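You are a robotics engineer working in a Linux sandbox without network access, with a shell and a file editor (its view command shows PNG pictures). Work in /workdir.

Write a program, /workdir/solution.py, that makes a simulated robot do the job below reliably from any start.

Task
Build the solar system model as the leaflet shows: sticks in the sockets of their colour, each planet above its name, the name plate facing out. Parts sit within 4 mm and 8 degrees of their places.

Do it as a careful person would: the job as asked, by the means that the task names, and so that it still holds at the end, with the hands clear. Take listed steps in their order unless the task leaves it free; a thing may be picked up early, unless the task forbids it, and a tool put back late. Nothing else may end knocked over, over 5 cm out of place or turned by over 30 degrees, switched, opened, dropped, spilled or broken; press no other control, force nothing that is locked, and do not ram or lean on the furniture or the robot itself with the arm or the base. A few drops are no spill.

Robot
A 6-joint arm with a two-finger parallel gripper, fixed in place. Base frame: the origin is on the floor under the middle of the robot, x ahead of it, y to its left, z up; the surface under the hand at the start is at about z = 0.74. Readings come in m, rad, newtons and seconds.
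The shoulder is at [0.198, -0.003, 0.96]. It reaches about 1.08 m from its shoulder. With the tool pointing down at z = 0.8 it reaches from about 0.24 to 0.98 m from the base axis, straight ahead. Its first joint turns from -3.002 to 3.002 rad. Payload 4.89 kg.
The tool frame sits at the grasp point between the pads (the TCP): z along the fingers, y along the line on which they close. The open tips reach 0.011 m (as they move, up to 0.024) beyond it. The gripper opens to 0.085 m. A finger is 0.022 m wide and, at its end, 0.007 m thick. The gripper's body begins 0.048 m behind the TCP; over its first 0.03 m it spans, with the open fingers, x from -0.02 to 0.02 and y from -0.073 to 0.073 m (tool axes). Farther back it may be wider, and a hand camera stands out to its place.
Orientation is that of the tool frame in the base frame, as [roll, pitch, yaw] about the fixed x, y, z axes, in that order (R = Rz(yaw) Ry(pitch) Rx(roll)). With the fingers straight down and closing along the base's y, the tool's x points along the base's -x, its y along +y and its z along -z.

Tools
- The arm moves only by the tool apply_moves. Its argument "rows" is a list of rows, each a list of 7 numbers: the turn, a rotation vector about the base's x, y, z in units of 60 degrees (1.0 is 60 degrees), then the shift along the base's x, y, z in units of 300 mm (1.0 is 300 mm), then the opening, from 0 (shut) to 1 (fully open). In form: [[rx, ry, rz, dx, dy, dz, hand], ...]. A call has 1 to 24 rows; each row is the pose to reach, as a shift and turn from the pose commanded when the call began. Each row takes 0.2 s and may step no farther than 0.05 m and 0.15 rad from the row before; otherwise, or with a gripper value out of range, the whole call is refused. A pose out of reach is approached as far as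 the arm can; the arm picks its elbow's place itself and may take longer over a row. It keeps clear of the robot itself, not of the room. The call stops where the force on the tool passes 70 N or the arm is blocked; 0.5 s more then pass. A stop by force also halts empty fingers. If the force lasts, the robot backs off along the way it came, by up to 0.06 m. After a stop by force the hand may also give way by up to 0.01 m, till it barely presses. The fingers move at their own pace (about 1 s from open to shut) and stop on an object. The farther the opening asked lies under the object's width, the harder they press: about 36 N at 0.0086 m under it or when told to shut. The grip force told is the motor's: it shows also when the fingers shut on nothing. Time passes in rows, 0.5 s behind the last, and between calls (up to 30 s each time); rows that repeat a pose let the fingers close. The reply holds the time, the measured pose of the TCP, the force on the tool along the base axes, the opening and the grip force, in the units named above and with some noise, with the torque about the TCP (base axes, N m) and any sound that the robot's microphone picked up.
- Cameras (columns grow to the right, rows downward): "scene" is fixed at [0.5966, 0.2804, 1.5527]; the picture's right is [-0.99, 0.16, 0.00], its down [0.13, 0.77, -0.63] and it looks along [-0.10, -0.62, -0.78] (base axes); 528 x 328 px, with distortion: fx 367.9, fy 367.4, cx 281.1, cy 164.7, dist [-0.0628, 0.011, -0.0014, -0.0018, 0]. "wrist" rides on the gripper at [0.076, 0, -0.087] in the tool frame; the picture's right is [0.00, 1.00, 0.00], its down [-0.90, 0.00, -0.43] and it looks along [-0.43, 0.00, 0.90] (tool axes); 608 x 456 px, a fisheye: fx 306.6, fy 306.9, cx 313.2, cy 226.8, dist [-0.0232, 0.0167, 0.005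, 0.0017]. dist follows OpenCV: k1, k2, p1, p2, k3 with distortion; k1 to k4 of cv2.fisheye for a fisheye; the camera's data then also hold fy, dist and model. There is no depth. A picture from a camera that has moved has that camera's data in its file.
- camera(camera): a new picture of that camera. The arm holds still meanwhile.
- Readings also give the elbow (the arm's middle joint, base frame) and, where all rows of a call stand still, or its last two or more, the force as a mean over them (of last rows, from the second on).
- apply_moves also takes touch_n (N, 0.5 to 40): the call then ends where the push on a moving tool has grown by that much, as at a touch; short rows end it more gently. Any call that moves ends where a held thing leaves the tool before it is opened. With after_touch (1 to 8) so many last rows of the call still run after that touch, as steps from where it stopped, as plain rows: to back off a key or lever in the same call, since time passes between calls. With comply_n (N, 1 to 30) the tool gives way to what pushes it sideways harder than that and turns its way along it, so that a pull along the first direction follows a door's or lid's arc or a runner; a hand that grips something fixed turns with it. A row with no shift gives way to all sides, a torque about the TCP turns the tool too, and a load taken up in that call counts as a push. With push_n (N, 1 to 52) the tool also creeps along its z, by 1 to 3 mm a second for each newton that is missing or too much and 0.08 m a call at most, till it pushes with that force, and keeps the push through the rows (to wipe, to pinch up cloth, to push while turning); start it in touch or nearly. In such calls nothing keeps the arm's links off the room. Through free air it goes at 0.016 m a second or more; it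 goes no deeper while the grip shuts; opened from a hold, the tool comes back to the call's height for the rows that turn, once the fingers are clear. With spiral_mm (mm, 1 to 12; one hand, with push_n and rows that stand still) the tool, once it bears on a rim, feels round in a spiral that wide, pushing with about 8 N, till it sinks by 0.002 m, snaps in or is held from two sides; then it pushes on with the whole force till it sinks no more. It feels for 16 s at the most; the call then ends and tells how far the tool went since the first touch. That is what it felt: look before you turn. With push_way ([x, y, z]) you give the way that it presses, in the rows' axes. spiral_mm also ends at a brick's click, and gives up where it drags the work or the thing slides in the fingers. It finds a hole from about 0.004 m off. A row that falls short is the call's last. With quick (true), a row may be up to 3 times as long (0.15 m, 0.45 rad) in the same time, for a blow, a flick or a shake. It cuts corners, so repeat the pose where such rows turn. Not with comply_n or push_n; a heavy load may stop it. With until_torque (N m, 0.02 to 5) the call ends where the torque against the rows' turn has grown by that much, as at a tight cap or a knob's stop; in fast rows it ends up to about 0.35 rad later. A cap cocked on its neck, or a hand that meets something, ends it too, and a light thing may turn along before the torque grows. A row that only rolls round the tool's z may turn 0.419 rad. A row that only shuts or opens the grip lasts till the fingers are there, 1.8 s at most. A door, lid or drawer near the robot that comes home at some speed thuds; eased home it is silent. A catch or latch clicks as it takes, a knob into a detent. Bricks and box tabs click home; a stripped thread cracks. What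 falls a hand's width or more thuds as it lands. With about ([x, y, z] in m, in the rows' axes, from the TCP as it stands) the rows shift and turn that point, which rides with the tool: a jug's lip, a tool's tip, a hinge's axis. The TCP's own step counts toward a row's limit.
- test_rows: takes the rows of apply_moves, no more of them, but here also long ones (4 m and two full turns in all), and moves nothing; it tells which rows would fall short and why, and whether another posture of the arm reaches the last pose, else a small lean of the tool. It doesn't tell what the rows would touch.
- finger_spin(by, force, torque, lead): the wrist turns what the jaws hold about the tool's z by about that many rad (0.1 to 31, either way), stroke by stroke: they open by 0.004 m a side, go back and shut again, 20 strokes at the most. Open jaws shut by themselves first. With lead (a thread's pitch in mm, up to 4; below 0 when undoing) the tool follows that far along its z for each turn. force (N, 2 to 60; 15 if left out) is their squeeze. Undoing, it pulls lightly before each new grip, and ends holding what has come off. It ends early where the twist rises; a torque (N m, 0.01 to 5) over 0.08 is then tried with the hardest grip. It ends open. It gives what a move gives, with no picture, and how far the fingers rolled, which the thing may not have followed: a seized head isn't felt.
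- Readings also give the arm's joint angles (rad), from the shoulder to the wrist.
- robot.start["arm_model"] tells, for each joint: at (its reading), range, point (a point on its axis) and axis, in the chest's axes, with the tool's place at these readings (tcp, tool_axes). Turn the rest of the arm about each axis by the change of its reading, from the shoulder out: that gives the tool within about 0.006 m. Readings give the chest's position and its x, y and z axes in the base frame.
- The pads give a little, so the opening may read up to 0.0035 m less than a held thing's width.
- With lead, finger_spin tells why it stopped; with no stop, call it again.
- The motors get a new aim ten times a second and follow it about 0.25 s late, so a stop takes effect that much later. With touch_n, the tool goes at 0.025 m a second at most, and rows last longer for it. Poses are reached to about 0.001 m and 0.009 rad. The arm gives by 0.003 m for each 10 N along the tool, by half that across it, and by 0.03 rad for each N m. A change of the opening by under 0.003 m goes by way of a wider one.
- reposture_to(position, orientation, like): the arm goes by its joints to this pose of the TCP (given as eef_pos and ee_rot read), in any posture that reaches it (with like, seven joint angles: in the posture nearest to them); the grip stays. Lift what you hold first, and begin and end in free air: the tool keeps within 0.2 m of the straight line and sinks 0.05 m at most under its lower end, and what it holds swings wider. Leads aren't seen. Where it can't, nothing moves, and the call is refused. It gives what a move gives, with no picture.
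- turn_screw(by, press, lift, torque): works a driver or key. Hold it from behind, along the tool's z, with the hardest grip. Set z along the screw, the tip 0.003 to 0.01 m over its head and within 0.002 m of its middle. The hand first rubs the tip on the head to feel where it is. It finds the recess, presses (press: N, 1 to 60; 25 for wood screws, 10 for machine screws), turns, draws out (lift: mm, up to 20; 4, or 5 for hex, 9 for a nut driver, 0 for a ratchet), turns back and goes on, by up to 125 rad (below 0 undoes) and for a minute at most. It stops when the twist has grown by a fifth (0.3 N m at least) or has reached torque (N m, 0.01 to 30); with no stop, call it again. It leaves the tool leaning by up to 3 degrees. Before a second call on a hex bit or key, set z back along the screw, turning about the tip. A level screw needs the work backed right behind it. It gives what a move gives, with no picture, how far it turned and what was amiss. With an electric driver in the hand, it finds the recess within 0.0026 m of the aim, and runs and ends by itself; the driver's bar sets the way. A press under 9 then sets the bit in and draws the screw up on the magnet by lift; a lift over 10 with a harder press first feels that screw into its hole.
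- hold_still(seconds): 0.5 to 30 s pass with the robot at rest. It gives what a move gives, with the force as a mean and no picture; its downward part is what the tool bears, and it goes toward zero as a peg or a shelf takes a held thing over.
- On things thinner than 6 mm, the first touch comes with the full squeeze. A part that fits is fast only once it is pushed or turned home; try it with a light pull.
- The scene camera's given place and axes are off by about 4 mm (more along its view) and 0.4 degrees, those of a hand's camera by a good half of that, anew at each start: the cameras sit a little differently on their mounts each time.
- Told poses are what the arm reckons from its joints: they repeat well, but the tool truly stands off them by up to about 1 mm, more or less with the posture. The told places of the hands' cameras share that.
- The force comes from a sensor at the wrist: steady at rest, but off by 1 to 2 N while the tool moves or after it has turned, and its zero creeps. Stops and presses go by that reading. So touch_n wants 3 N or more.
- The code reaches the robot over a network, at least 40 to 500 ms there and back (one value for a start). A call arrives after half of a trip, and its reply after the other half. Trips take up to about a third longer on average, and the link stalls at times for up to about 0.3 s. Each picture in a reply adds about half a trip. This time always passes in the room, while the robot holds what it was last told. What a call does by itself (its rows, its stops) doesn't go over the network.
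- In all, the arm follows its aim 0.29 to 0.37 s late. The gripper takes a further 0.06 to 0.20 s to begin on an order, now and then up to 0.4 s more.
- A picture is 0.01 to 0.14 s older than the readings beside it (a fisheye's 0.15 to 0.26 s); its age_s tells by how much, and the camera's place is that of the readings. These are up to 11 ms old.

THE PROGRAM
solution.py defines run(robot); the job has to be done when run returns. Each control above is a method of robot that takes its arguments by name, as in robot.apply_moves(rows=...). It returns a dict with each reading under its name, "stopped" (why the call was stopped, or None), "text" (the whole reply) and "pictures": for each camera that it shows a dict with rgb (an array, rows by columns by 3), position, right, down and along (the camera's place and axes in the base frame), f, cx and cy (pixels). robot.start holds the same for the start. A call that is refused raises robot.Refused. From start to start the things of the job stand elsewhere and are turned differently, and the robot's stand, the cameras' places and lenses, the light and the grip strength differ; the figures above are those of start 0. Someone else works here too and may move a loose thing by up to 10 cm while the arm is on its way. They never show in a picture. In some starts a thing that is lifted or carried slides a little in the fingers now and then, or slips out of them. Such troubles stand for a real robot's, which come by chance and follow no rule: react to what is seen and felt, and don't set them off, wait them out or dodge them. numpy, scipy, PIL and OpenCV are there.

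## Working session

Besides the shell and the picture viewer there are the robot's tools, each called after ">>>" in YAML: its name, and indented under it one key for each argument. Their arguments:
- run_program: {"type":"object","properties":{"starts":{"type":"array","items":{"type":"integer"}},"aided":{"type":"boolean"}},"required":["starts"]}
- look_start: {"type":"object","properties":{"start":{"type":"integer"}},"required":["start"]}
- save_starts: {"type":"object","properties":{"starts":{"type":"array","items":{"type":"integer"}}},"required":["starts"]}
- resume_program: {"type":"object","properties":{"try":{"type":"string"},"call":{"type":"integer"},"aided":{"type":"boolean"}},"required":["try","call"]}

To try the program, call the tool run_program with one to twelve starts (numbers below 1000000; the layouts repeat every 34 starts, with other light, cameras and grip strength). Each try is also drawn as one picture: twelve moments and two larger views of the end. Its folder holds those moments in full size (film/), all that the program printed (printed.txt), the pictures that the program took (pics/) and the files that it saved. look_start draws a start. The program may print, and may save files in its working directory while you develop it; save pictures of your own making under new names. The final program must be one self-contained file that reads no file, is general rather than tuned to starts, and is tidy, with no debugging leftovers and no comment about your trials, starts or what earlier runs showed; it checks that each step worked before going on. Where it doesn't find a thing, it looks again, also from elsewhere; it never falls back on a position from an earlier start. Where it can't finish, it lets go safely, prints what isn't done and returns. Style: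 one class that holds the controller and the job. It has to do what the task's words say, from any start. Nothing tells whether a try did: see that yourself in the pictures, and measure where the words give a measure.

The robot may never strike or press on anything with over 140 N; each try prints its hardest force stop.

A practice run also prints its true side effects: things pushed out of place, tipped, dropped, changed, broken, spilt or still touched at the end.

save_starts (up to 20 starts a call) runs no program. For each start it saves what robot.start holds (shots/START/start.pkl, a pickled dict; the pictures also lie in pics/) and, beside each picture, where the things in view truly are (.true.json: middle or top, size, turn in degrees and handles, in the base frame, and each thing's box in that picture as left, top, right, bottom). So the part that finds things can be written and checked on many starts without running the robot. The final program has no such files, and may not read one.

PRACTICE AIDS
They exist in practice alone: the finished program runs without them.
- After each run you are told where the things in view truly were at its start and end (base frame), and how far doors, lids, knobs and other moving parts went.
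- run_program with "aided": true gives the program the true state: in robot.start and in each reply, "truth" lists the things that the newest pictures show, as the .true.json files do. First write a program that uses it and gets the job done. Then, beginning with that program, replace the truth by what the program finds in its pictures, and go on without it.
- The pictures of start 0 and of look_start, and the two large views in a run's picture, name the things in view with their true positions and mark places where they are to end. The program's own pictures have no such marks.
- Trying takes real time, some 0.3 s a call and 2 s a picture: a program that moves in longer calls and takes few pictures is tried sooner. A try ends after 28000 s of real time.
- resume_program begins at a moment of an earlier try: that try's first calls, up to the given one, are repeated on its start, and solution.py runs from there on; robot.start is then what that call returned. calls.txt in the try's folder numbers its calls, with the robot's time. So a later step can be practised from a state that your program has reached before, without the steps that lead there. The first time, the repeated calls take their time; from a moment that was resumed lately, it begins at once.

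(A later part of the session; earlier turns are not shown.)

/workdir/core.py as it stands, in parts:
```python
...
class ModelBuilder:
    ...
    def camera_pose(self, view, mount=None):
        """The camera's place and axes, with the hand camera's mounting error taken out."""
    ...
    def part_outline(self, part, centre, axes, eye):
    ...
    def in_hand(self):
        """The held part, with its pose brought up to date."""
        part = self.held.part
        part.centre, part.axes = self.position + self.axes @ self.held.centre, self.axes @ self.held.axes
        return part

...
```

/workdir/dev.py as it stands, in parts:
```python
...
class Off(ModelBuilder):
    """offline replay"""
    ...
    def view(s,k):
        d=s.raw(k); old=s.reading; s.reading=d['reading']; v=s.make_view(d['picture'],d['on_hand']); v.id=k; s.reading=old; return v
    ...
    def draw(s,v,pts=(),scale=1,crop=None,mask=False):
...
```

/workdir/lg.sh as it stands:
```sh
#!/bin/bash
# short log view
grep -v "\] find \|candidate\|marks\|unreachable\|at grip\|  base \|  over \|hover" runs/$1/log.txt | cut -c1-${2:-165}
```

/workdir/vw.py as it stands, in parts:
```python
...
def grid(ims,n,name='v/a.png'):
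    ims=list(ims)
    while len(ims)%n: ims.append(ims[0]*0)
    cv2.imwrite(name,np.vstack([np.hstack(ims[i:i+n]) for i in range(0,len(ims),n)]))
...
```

```bash
cd /workdir; grep -n "" runs/018_start1/log.txt | awk -F: '$1>=12' | grep -v "\] find " | cut -c1-170 | head -42; grep -n "install green stick of Jupiter" runs/018_start1/log.txt
```

```text
12:[46s v13]    candidate Mercury [ 0.7157 -0.9746  0.751 ] 0.4048 0.4389 0.3255 0.3205
13:[46s v13]    candidate Mercury [0.9863 0.0041 0.7509] 0.2925 0.4787 0.3963 0.3297
14:[46s v13]    candidate Mercury [ 0.8719 -0.4033  0.7506] 0.2900 0.2701 0.0271 0.0857
15:[46s v13]    candidate Earth [ 0.3887 -0.23    0.7545] 0.4533 1.0000 0.3425 0.7958
16:[46s v13]    candidate Venus [ 0.1239 -0.5402  0.7614] 0.7959 1.0000 0.6113 1.4072
17:[46s v13]    candidate Venus [ 0.2154 -0.4699  0.7615] 0.3551 0.2861 0.1788 0.1528
18:[46s v13]    candidate Venus [ 0.7173 -0.3127  0.7613] 0.3343 0.4711 0.1363 0.2217
19:[46s v13]    candidate Venus [ 0.7461 -0.2895  0.7616] 0.3222 0.3604 0.1089 0.1554
20:[46s v13]    candidate Saturn [ 0.2078 -0.6745  0.7584] 0.8599 0.5918 0.5682 0.8452
21:[46s v13]    candidate Saturn [ 0.3073 -0.6372  0.767 ] 0.1649 0.4492 -0.0019 0.0741
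22:[46s v13]    candidate Saturn [ 0.4666 -0.5966  0.7663] 0.1440 0.4107 -0.0029 0.0592
23:[46s v13]    candidate Jupiter [ 0.3815 -0.5604  0.7714] 0.6970 0.4234 0.4515 0.4863
24:[46s v13]    candidate Jupiter [ 0.4537 -0.587   0.7712] 0.1407 0.3091 -0.0020 0.0435
25:[46s v13]    candidate Jupiter [ 0.3088 -0.6262  0.7715] 0.1206 0.2937 -0.0119 0.0354
26:[46s v13]    candidate Neptune [ 0.4615 -0.5916  0.7643] 0.9824 0.9861 0.7568 1.7151
27:[46s v13]    candidate Neptune [ 0.3107 -0.6334  0.7646] 0.1440 0.9861 -0.0001 0.1420
28:[46s v13]    candidate Uranus [ 0.3107 -0.6333  0.7647] 1.0080 0.9444 0.7030 1.6159
29:[46s v13]    candidate Sun [ 0.3113 -0.4947  0.7757] 0.8633 0.9500 0.8452 1.6231
30:[46s v13]    candidate Sun [ 0.2998 -0.5018  0.7757] 0.2801 0.3334 0.1243 0.1348
31:[46s v13]    candidate Sun [ 0.3222 -0.4761  0.7757] 0.1597 0.3692 0.0663 0.0834
32:[46s v13]    candidate Sun [ 0.3249 -0.5161  0.7756] 0.1333 0.2863 0.0422 0.0502
33:[46s v13] === install red stick of Mars
34:[53s v13] grip red stick of Mars [ 0.6665 -0.1742  0.7976] (array([0., 0., 0.]), np.float64(-3.1415926535897936)) room 0.0067 gap 0.0200 direct True [ 0.  0. -1.]
35:[53s v14]       truth red stick [ 0.668 -0.175  0.773] tilt 0 yaw -132.0 z [0.748, 0.798]
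36:[53s v14]   hover [ 0.6684 -0.1745  0.7731] [ 0.0019 -0.0003 -0.    ] [ 0.0004 -0.0002  1.    ] 0.9722 0.6553
37:[57s v14]   at grip [0.0001 0.0005 0.0001] [0.8, -0.3, 0.0]
38:[58s v14]   shut 0.0079 [0.8, -0.5, 0.2]
39:[65s v14]    reply ['heard: thud', 'stopped in row 21: the held thing left the tool; the commanded pose is now the measured one']
40:[65s v14] lost red stick of Mars [ 0.4554 -0.3332  0.8794]
50:[111s v29] === end red stick of Mars False real 95
51:[111s v29] === install red stick of Mercury
52:[119s v29] grip red stick of Mercury [ 0.6738 -0.2481  0.7974] (array([0., 0., 0.]), np.float64(-1.5707963267948968)) room 0.0067 gap 0.0200 direct True [ 0.  0. -1.]
53:[119s v30]       truth red stick [ 0.675 -0.249  0.773] tilt 0 yaw -132.0 z [0.748, 0.798]
54:[119s v30]   hover [ 0.6747 -0.2479  0.7729] [ 0.0009  0.0002 -0.    ] [-0.0014  0.0001  1.    ] 0.8919 0.5434
55:[122s v30]   at grip [ 0.0002  0.0002 -0.0002] [0.0, 0.3, 0.7]
56:[124s v30]   shut 0.0079 [0.0, 0.3, 0.4]
57:[129s v30] seat red stick of Mercury [ 0.5087 -0.3147  0.8079] (array([ 0.0001, -0.    ,  0.    ]), np.float64(-1.570796326794897)) room 0.0046
58:[129s v31]       truth red stick [ 0.509 -0.315  0.842] tilt 1 yaw -132.0 z [0.817, 0.867]
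59:[129s v31]   held [-0.0002 -0.     -0.0002] [-0.0007 -0.0102  0.    ] 0.9286 0.0447
60:[129s v31]   base [ 0.0008  0.0001  0.0007 -0.    ] 0.9880
61:[132s v31]   over [-0.0001  0.0001  0.0028] [-0.0013 -0.0053 -0.0001]
62:[136s v31]   touch [ 0.0002 -0.0002  0.    ] [-0.2, 0.2, 0.4]
113:[230s v41] === install green stick of Jupiter
603:[1359s v242] === install green stick of Jupiter
819:[1919s v342] === install green stick of Jupiter
```

View /workdir/runs/018_start1/film.png

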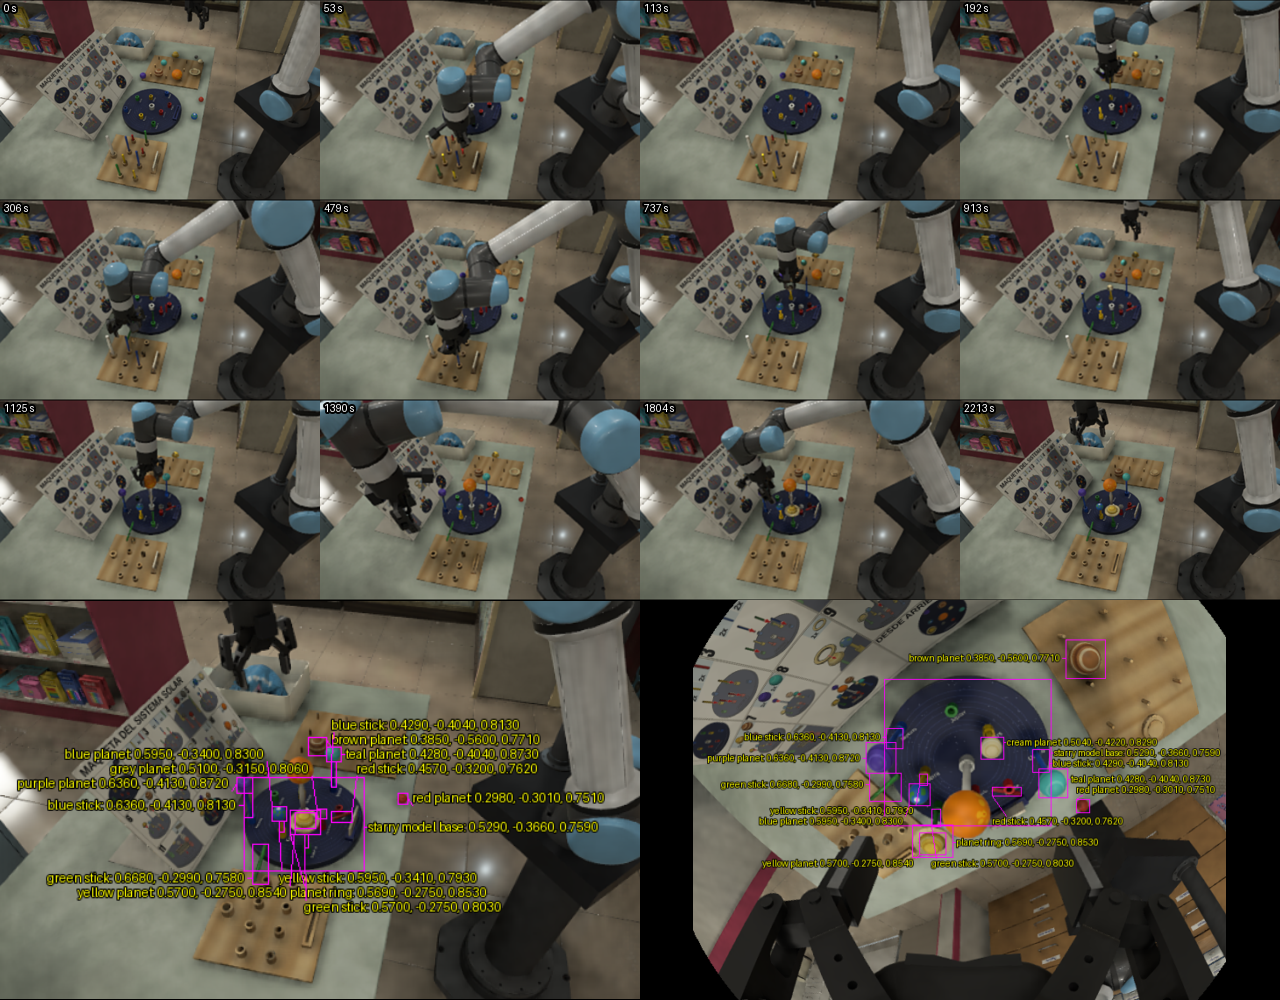

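```bash
cd /workdir; ./lg.sh 018_start1 150 | awk '/=== install Saturn/{n++} n==1' | head -36; echo; grep "  held" runs/018_start[13]/log.txt | awk '{gsub(/[\[\]]/," "); m=0; for(i=5;i<=7;i++) if($i>0.0012||$i<-0.0012) m=1; for(i=8;i<=10;i++) if($i>0.02||$i<-0.02) m=1; if(m||$11<0.6) print}' | cut -c1-150; grep -c "  held" runs/018_start[13]/log.txt; grep "=== end" runs/018_start3/log.txt | cut -c1-60 | tr '\n' ';'
```

```text
[742s v129] === install Saturn
[747s v130]       truth yellow planet [ 0.208 -0.675  0.759] tilt 4 yaw -113.0 z [0.738, 0.779]
[747s v130]   refit Saturn 1 [ 0.2076 -0.6747  0.7572] [-0. -0.  1.] True 0.7500 0.6070
[749s v131]   refit Saturn 2 [ 0.2077 -0.6746  0.758 ] [-0. -0.  1.] True 0.7476 0.5129
[753s v131] grip Saturn [ 0.2077 -0.6746  0.7759] (array([0., 0., 0.]), np.float64(-2.364392218869579)) room 0.0087 gap 0.0574 direct True [-0.  0. -1
[760s v132]   shut 0.0411 [0.0, -0.6, 0.2]
[768s v133]       truth yellow planet [ 0.208 -0.675  0.758] tilt 1 yaw -116.0 z [0.74, 0.777]
[787s v138]   refit Saturn 1 [ 0.2085 -0.6746  0.7572] [ 0. -0.  1.] True 0.8125 0.6768
[789s v139]   refit Saturn 2 [ 0.2086 -0.6747  0.757 ] [-0. -0.  1.] True 0.7308 0.6219
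[794s v139] grip Saturn [ 0.2086 -0.6747  0.7749] (array([0., 0., 0.]), np.float64(0.7577184978167315)) room 0.0072 gap 0.0574 direct True [ 0.  0. -1
[801s v140]   shut 0.0367 [0.2, 1.6, 4.6]
[811s v141]       truth yellow planet [ 0.208 -0.675  0.758] tilt 0 yaw -116.0 z [0.74, 0.777]
[830s v146]   refit Saturn 1 [ 0.2085 -0.6749  0.757 ] [0. 0. 1.] True 0.8125 0.6797
[832s v147]   refit Saturn 2 [ 0.2084 -0.675   0.7573] [-0.  0.  1.] True 0.8077 0.6234
[837s v147] grip Saturn [ 0.2084 -0.675   0.7752] (array([0., 0., 0.]), np.float64(0.8325686749330856)) room 0.0074 gap 0.0574 direct True [ 0.  0. -1
[844s v148]   shut 0.0363 [0.4, 2.1, 7.0]
[873s v154]   refit Saturn 1 [ 0.2087 -0.6754  0.7568] [ 0. -0.  1.] True 0.8333 0.6705
[875s v155]   refit Saturn 2 [ 0.2087 -0.6753  0.7574] [-0.  0.  1.] True 0.7810 0.6103
[880s v155] grip Saturn [ 0.2087 -0.6753  0.7753] (array([0., 0., 0.]), np.float64(0.6977843797206569)) room 0.0068 gap 0.0574 direct True [ 0.  0. -1
[887s v156]   shut 0.0411 [-0.8, -1.3, 3.9]
[896s v157]       truth yellow planet [ 0.208 -0.675  0.758] tilt 0 yaw -117.0 z [0.74, 0.777]
[915s v162]   refit Saturn 1 [ 0.2085 -0.6748  0.7563] [0. 0. 1.] True 0.7917 0.6620
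[917s v163]   refit Saturn 2 [ 0.2083 -0.6747  0.7572] [-0.  0.  1.] True 0.7714 0.6105
[923s v163] grip Saturn [ 0.2083 -0.6747  0.7751] (array([0., 0., 0.]), np.float64(0.8077307623638903)) room 0.0077 gap 0.0574 direct True [-0.  0. -1
[928s v164]   shut 0.0363 [0.0, 1.2, 5.9]
[958s v170]   refit Saturn 1 [ 0.2085 -0.6752  0.7559] [0. 0. 1.] True 0.8125 0.6525
[960s v171]   refit Saturn 2 [ 0.2081 -0.6751  0.7576] [-0.  0.  1.] True 0.7524 0.5787
[965s v171] grip Saturn [ 0.2081 -0.6751  0.7755] (array([0., 0., 0.]), np.float64(0.824005887472163)) room 0.0080 gap 0.0574 direct True [-0.  0. -1.
[971s v172]   shut 0.0361 [-0.6, -1.4, 3.9]
[975s v172] === end Saturn False real 801
[975s v172] === install Neptune
[978s v173]   refit Neptune 1 [ 0.4623 -0.5921  0.7619] [0. 0. 1.] True 0.9792 0.7909
[981s v174]   refit Neptune 2 [ 0.462  -0.5926  0.764 ] [0. 0. 1.] True 0.9375 0.5669
[985s v174] grip Neptune [ 0.462  -0.5926  0.7834] (array([0., 0., 0.]), np.float64(0.5235987755982987)) room 0.0121 gap 0.0460 direct True [ 0.  0. -
[991s v175]   shut 0.0328 [0.4, -0.2, 0.5]
[997s v175] seat Neptune [ 0.6357 -0.412   0.8917] (array([0., 0., 0.]), np.float64(0.5235987755982989)) room 0.0128

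runs/018_start1/log.txt: 157s v34    held   0.0002  0.     -0.0019   0.0003 0.0093 0.      0.8868 0.2239
runs/018_start1/log.txt: 512s v94    held  0.0004 0.0001 0.0006    0.0012  0.0089 -0.      0.5000 0.5811
runs/018_start1/log.txt: 1638s v290    held  -0.0002 -0.0012 -0.0016   -0.  0. -0.  0.5429 0.4684
runs/018_start3/log.txt: 134s v21    held  -0.0008 -0.0002  0.005     0.     -0.0343  0.0001  0.4348 0.3428
runs/018_start3/log.txt: 176s v26    held  -0.0007  0.0001  0.0038   -0.0008 -0.0317  0.0001  0.5587 0.1855
runs/018_start3/log.txt: 501s v62    held  -0.0001 -0.0002 -0.0091   -0.  0.  0.  0.2400 -0.0752
runs/018_start3/log.txt: 647s v79    held  0.0003 0.0006 0.0032    0. -0.  0.  0.7222 0.5248
runs/018_start3/log.txt: 715s v87    held  -0.0004  0.0003 -0.0003   -0. -0.  0.  0.4242 0.5304
runs/018_start3/log.txt: 866s v105    held  -0.0004  0.0001 -0.0003   -0. -0.  0.  0.5294 0.4508
runs/018_start1/log.txt:17
runs/018_start3/log.txt:23
[87s v16] === end red stick of Mars True real 68;[115s v19] === end red stick of Mercury True real 90;[189s v27] === end yellow stick of Earth True real 150;[225s v30] === end yellow stick of Venus True real 181;[254s v33] === end green stick of Saturn True real 204;[286s v36] === end green stick of Jupiter True real 230;[318s v39] === end blue stick of Neptune True real 254;[348s v42] === end blue stick of Uranus True real 287;[413s v50] === end Mars True real 343;[475s v58] === end Mercury True real 389;[583s v70] === end Earth True real 474;[622s v75] === end Venus True real 507;[659s v80] === end Saturn True real 537;[883s v107] === end Jupiter True real 704;[1006s v123] === end Neptune True real 799;[1045s v128] === end Uranus True real 834;[1076s v131] === end ring True real 868;[1107s v134] === end white stick of Sun True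 real 910;[1173s v142] === end Sun True real 1008;[1212s v147] === end name plate True real 1060;
```

```bash
cd /workdir; grep -h "v21\]\|v26\]\|v62\]\|v79\]\|v87\]" runs/018_start3/log.txt | grep "truth\|held\|touch" | cut -c1-140; cat > t10.py <<'E'
from dev import *
from vw import grid
ims=[]
for run,k in [('018_start3',21),('018_start3',26),('018_start3',62),('018_start3',79),('018_start3',87),('018_start1',94),('018_start1',290),('018_start1',34)]:
    o=Off(run,k); p=o.in_hand(); v=o.view(k); print(run,k,p.name,p.centre)
    ims.append(o.draw(v,[o.part_outline(p,p.centre,p.axes,o.camera_pose(v)[0])],scale=2,crop=(p.centre,380),mask=False)[::-1,::-1])
grid(ims,4)
E
python3 t10.py
```

```text
[134s v21]       truth yellow stick [ 0.585 -0.18   0.857] tilt 0 yaw -133.0 z [0.822, 0.892]
[134s v21]   held [-0.0008 -0.0002  0.005 ] [ 0.     -0.0343  0.0001] 0.4348 0.3428
[176s v26]       truth yellow stick [ 0.585 -0.179  0.856] tilt 0 yaw -171.0 z [0.821, 0.891]
[176s v26]   held [-0.0007  0.0001  0.0038] [-0.0008 -0.0317  0.0001] 0.5587 0.1855
[184s v26]   touch [ 0.0005 -0.0006 -0.0012] [0.5, -0.1, -0.7]
[501s v62]   held [-0.0001 -0.0002 -0.0091] [-0.  0.  0.] 0.2400 -0.0752
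[647s v79]       truth yellow planet [ 0.561 -0.112  0.903] tilt 3 yaw 51.0 z [0.884, 0.923]
[647s v79]   held [0.0003 0.0006 0.0032] [ 0. -0.  0.] 0.7222 0.5248
[654s v79]   touch [ 0.0009 -0.0009  0.0004] [-0.3, 0.2, 1.0]
[715s v87]       truth brown planet [ 0.549 -0.288  0.919] tilt 1 yaw -53.0 z [0.895, 0.944]
[715s v87]   held [-0.0004  0.0003 -0.0003] [-0. -0.  0.] 0.4242 0.5304
[720s v87]    reply ['heard: thud', 'stopped in row 16: the held thing left the tool; the commanded pose is now the measured one']
018_start3 21 yellow stick of Earth [ 0.5847 -0.1794  0.8565]
018_start3 26 yellow stick of Earth [ 0.5843 -0.1791  0.8553]
018_start3 62 Earth [ 0.5842 -0.1771  0.8782]
018_start3 79 Saturn [ 0.5607 -0.1129  0.9061]
018_start3 87 Jupiter [ 0.5489 -0.2881  0.9165]
018_start1 94 blue stick of Uranus [ 0.4275 -0.4042  0.8867]
018_start1 290 Saturn [ 0.5679 -0.2737  0.9073]
018_start1 34 yellow stick of Earth [ 0.5936 -0.3404  0.8575]
```

View /workdir/v/a.png

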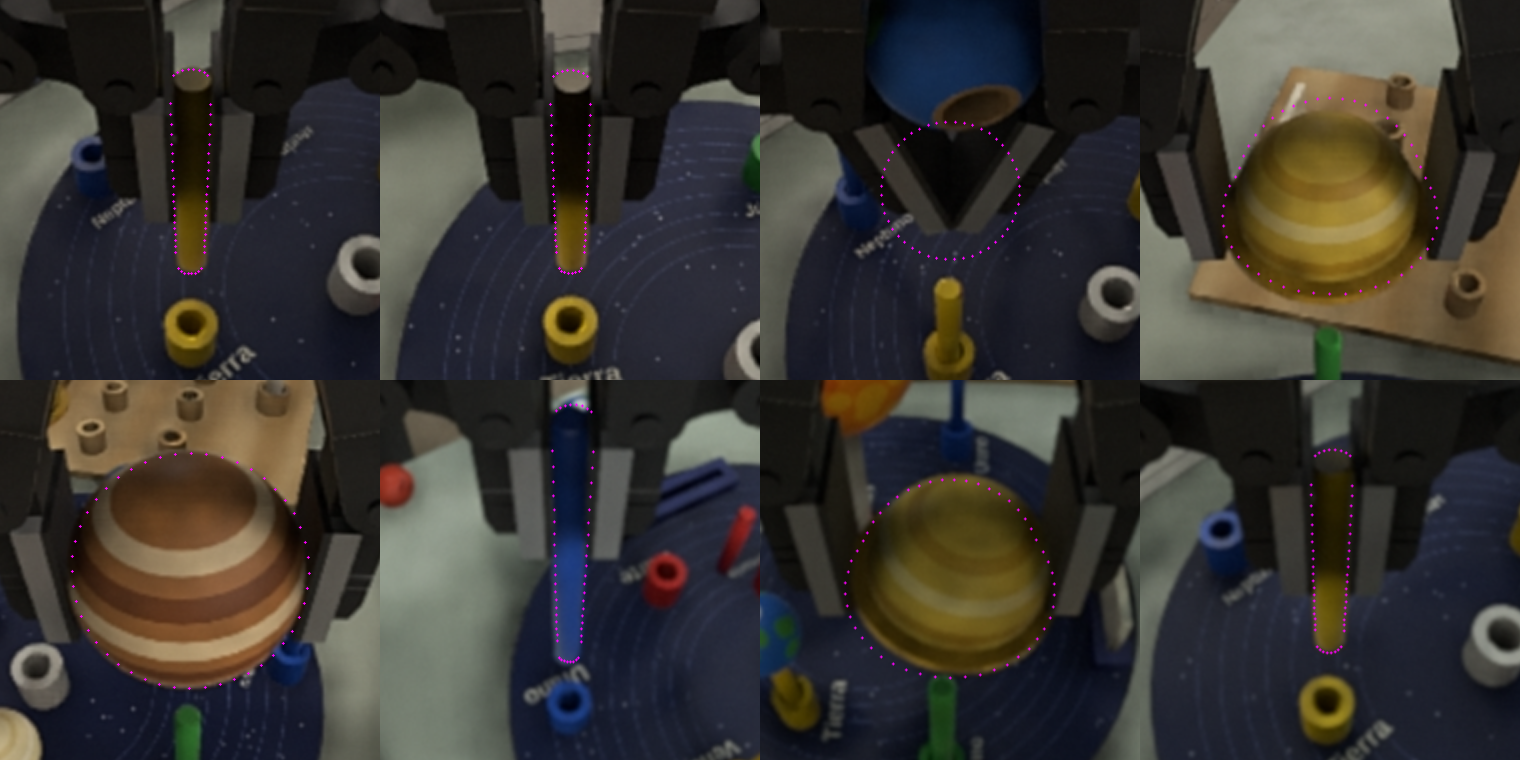

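```bash
cd /workdir; grep -v "\] find \|candidate\|marks\|unreachable" runs/018_start3/log.txt | awk '/=== install Earth/{n=1} /=== end Earth/{n=0} n' | cut -c1-175 | head -32;  grep -v "\] find \|candidate\|marks\|unreachable" runs/018_start3/log.txt | awk '/=== install Jupiter/{n=1} /=== end Jupiter/{n=0} n' | grep "truth\|grip J\|lost\|shut\|set down\|held" | cut -c1-175
```

```text
[475s v58] === install Earth
[481s v59]       truth blue planet [ 0.295 -0.303  0.762] tilt 0 yaw -35.0 z [0.748, 0.776]
[481s v59]   refit Earth 1 [ 0.2938 -0.3032  0.761 ] [0. 0. 1.] True 0.8125 0.3480
[483s v60]   refit Earth 2 [ 0.2939 -0.3033  0.7608] [0. 0. 1.] True 0.8125 0.2179
[488s v60] grip Earth [ 0.2939 -0.3033  0.7806] (array([0., 0., 0.]), np.float64(-1.5707963267948968)) room 0.0094 gap 0.0420 direct True [ 0.  0. -1.]
[488s v61]   hover [ 0.2937 -0.3028  0.7608] [-0.0003  0.0005 -0.    ] [0. 0. 1.] 0.8333 0.3205
[492s v61]   at grip [-0.0002  0.0002 -0.0009] [-0.5, -0.3, 0.8]
[494s v61]   shut 0.0296 [-0.1, -0.4, 0.4]
[501s v61] seat Earth [ 0.5837 -0.1772  0.8481] (array([0., 0., 0.]), np.float64(-1.5707963267948968)) room 0.0107
[501s v62]   held [-0.0001 -0.0002 -0.0091] [-0.  0.  0.] 0.2400 -0.0752
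[508s v62] set down Earth [0.797  0.1217 0.774 ] (array([0., 0., 0.]), np.float64(-1.396263401595464)) 0.0381
[512s v62]   down [ 0.0003  0.0002 -0.0056] [-0.2, -0.2, 0.0]
[519s v63]       truth blue planet [0.799 0.126 0.755] tilt 57 yaw 6.0 z [0.73, 0.78]
[519s v63]   refit Earth 1 [0.7981 0.1247 0.75  ] [0. 0. 1.] False 0.8750 0.5680
[522s v64]   refit Earth 2 [0.7984 0.1259 0.7537] [ 0.3328 -0.8569  0.3937] True 0.8125 0.3129
[527s v64] grip Earth [0.8018 0.1169 0.7675] (array([0.5694, 0.2212, 0.    ]), np.float64(-1.2003176500148176)) room 0.0239 gap 0.0420 direct False [-0.5299  0.     -0.848 ]
[527s v65]   hover [0.7978 0.1264 0.7537] [-0.0005  0.0005 -0.    ] [ 0.3328 -0.8569  0.3937] 0.8750 0.4473
[532s v65]   at grip [-0.0007 -0.0001 -0.0007] [-0.2, -0.2, 0.0]
[533s v65]   shut 0.0296 [0.4, -0.3, -0.3]
[539s v65] set down Earth [0.7928 0.1288 0.7689] (array([-0.4837, -0.2793,  0.    ]), np.float64(-1.0471975511965974)) 0.0374
[543s v65]   down [-0.0004 -0.     -0.0007] [0.7, 0.3, -0.2]
[551s v66]       truth blue planet [0.797 0.119 0.754] tilt 0 yaw -4.0 z [0.74, 0.768]
[551s v66]   refit Earth 1 [0.7965 0.1181 0.7521] [0. 0. 1.] True 0.9167 0.5057
[553s v67]   refit Earth 2 [0.7966 0.1183 0.7529] [0. 0. 1.] True 0.9062 0.3403
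[557s v67] grip Earth [0.7966 0.1183 0.7649] (array([0., 0., 0.]), np.float64(-1.0471975511965979)) room 0.0287 gap 0.0420 direct True [ 0.  0. -1.]
[557s v68]   hover [0.7967 0.1184 0.7528] [ 0.0001  0.0001 -0.    ] [0. 0. 1.] 0.9583 0.4789
[562s v68]   at grip [-0.0001  0.0004 -0.0002] [0.2, -0.3, 0.2]
[563s v68]   shut 0.0296 [-0.2, -0.7, 0.1]
[570s v68] seat Earth [ 0.5836 -0.1772  0.8411] (array([0., 0., 0.]), np.float64(-1.0471975511965976)) room 0.0106
[570s v69]       truth blue planet [ 0.584 -0.177  0.879] tilt 0 yaw -4.0 z [0.865, 0.893]
[570s v69]   held [-0.0002 -0.0003  0.0003] [-0.  0.  0.] 0.8065 0.4002
[570s v69]   base [ 0.0004 -0.0015  0.0013 -0.    ] 0.8982
[663s v81]       truth brown planet [ 0.367 -0.347  0.771] tilt 0 yaw -54.0 z [0.748, 0.795]
[670s v82] grip Jupiter [ 0.3677 -0.3444  0.7786] (array([0., 0., 0.]), np.float64(1.0486660033185562)) room 0.0096 gap 0.0600 direct False [ 0.1736 -0.     -0.9848]
[677s v83]   shut 0.0468 [-0.6, 0.2, 0.5]
[683s v83] set down Jupiter [ 0.538  -0.5769  0.7732] (array([-0.1511,  0.0873,  0.    ]), np.float64(1.0471975511965976)) 0.0345
[694s v84]       truth brown planet [ 0.535 -0.581  0.763] tilt 0 yaw -54.0 z [0.74, 0.787]
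[701s v85] grip Jupiter [ 0.535  -0.5791  0.77  ] (array([0., 0., 0.]), np.float64(1.0471975511965976)) room 0.0241 gap 0.0600 direct True [ 0.  0. -1.]
[708s v86]   shut 0.0468 [-0.2, -0.1, -0.3]
[715s v87]       truth brown planet [ 0.549 -0.288  0.919] tilt 1 yaw -53.0 z [0.895, 0.944]
[715s v87]   held [-0.0004  0.0003 -0.0003] [-0. -0.  0.] 0.4242 0.5304
[720s v87]    reply ['heard: thud', 'stopped in row 16: the held thing left the tool; the commanded pose is now the measured one']
[720s v87] lost Jupiter [ 0.5177 -0.5187  0.8339]
[734s v89]       truth brown planet [ 0.473 -0.584  0.763] tilt 108 yaw -25.0 z [0.728, 0.798]
[742s v89] grip Jupiter [ 0.4725 -0.5833  0.771 ] (array([-0.081 ,  0.0326,  0.    ]), np.float64(1.1880606040456625)) room 0.0133 gap 0.0600 direct False [ 0.7771 -0.     -0.
[749s v90]   shut 0.0468 [0.3, -0.5, 0.1]
[759s v90] set down Jupiter [ 0.5184 -0.506   0.7705] (array([0.8766, 0.1546, 0.    ]), np.float64(-1.3962634015954638)) 0.0243
[772s v91]       truth brown planet [ 0.513 -0.494  0.763] tilt 88 yaw -123.0 z [0.729, 0.797]
[780s v92] grip Jupiter [ 0.5077 -0.4921  0.7704] (array([-0.2972, -0.4311,  0.    ]), np.float64(-0.6036062439621911)) room 0.0249 gap 0.0600 direct False [ 0.848  -0.     -0
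[787s v93]   shut 0.0456 [-0.1, -0.1, 0.7]
[796s v93] set down Jupiter [ 0.1384 -0.5662  0.7685] (array([0.9969, 0.1758, 0.    ]), np.float64(-1.396263401595464)) 0.0317
[808s v94]       truth brown planet [ 0.138 -0.559  0.763] tilt 0 yaw -125.0 z [0.74, 0.787]
[815s v95] grip Jupiter [ 0.1369 -0.5621  0.7702] (array([0., 0., 0.]), np.float64(-1.5707963267948968)) room 0.0281 gap 0.0600 direct True [ 0.  0. -1.]
[850s v103] grip Jupiter [ 0.1401 -0.5585  0.7706] (array([0., 0., 0.]), np.float64(0.0)) room 0.0400 gap 0.0600 direct True [ 0.  0. -1.]
[857s v104]   shut 0.0468 [0.4, 1.0, 3.7]
[866s v105]       truth brown planet [ 0.548 -0.288  0.919] tilt 1 yaw -125.0 z [0.895, 0.943]
[866s v105]   held [-0.0004  0.0001 -0.0003] [-0. -0.  0.] 0.5294 0.4508
[879s v106]       truth brown planet [ 0.549 -0.289  0.859] tilt 1 yaw -125.0 z [0.836, 0.883]
```

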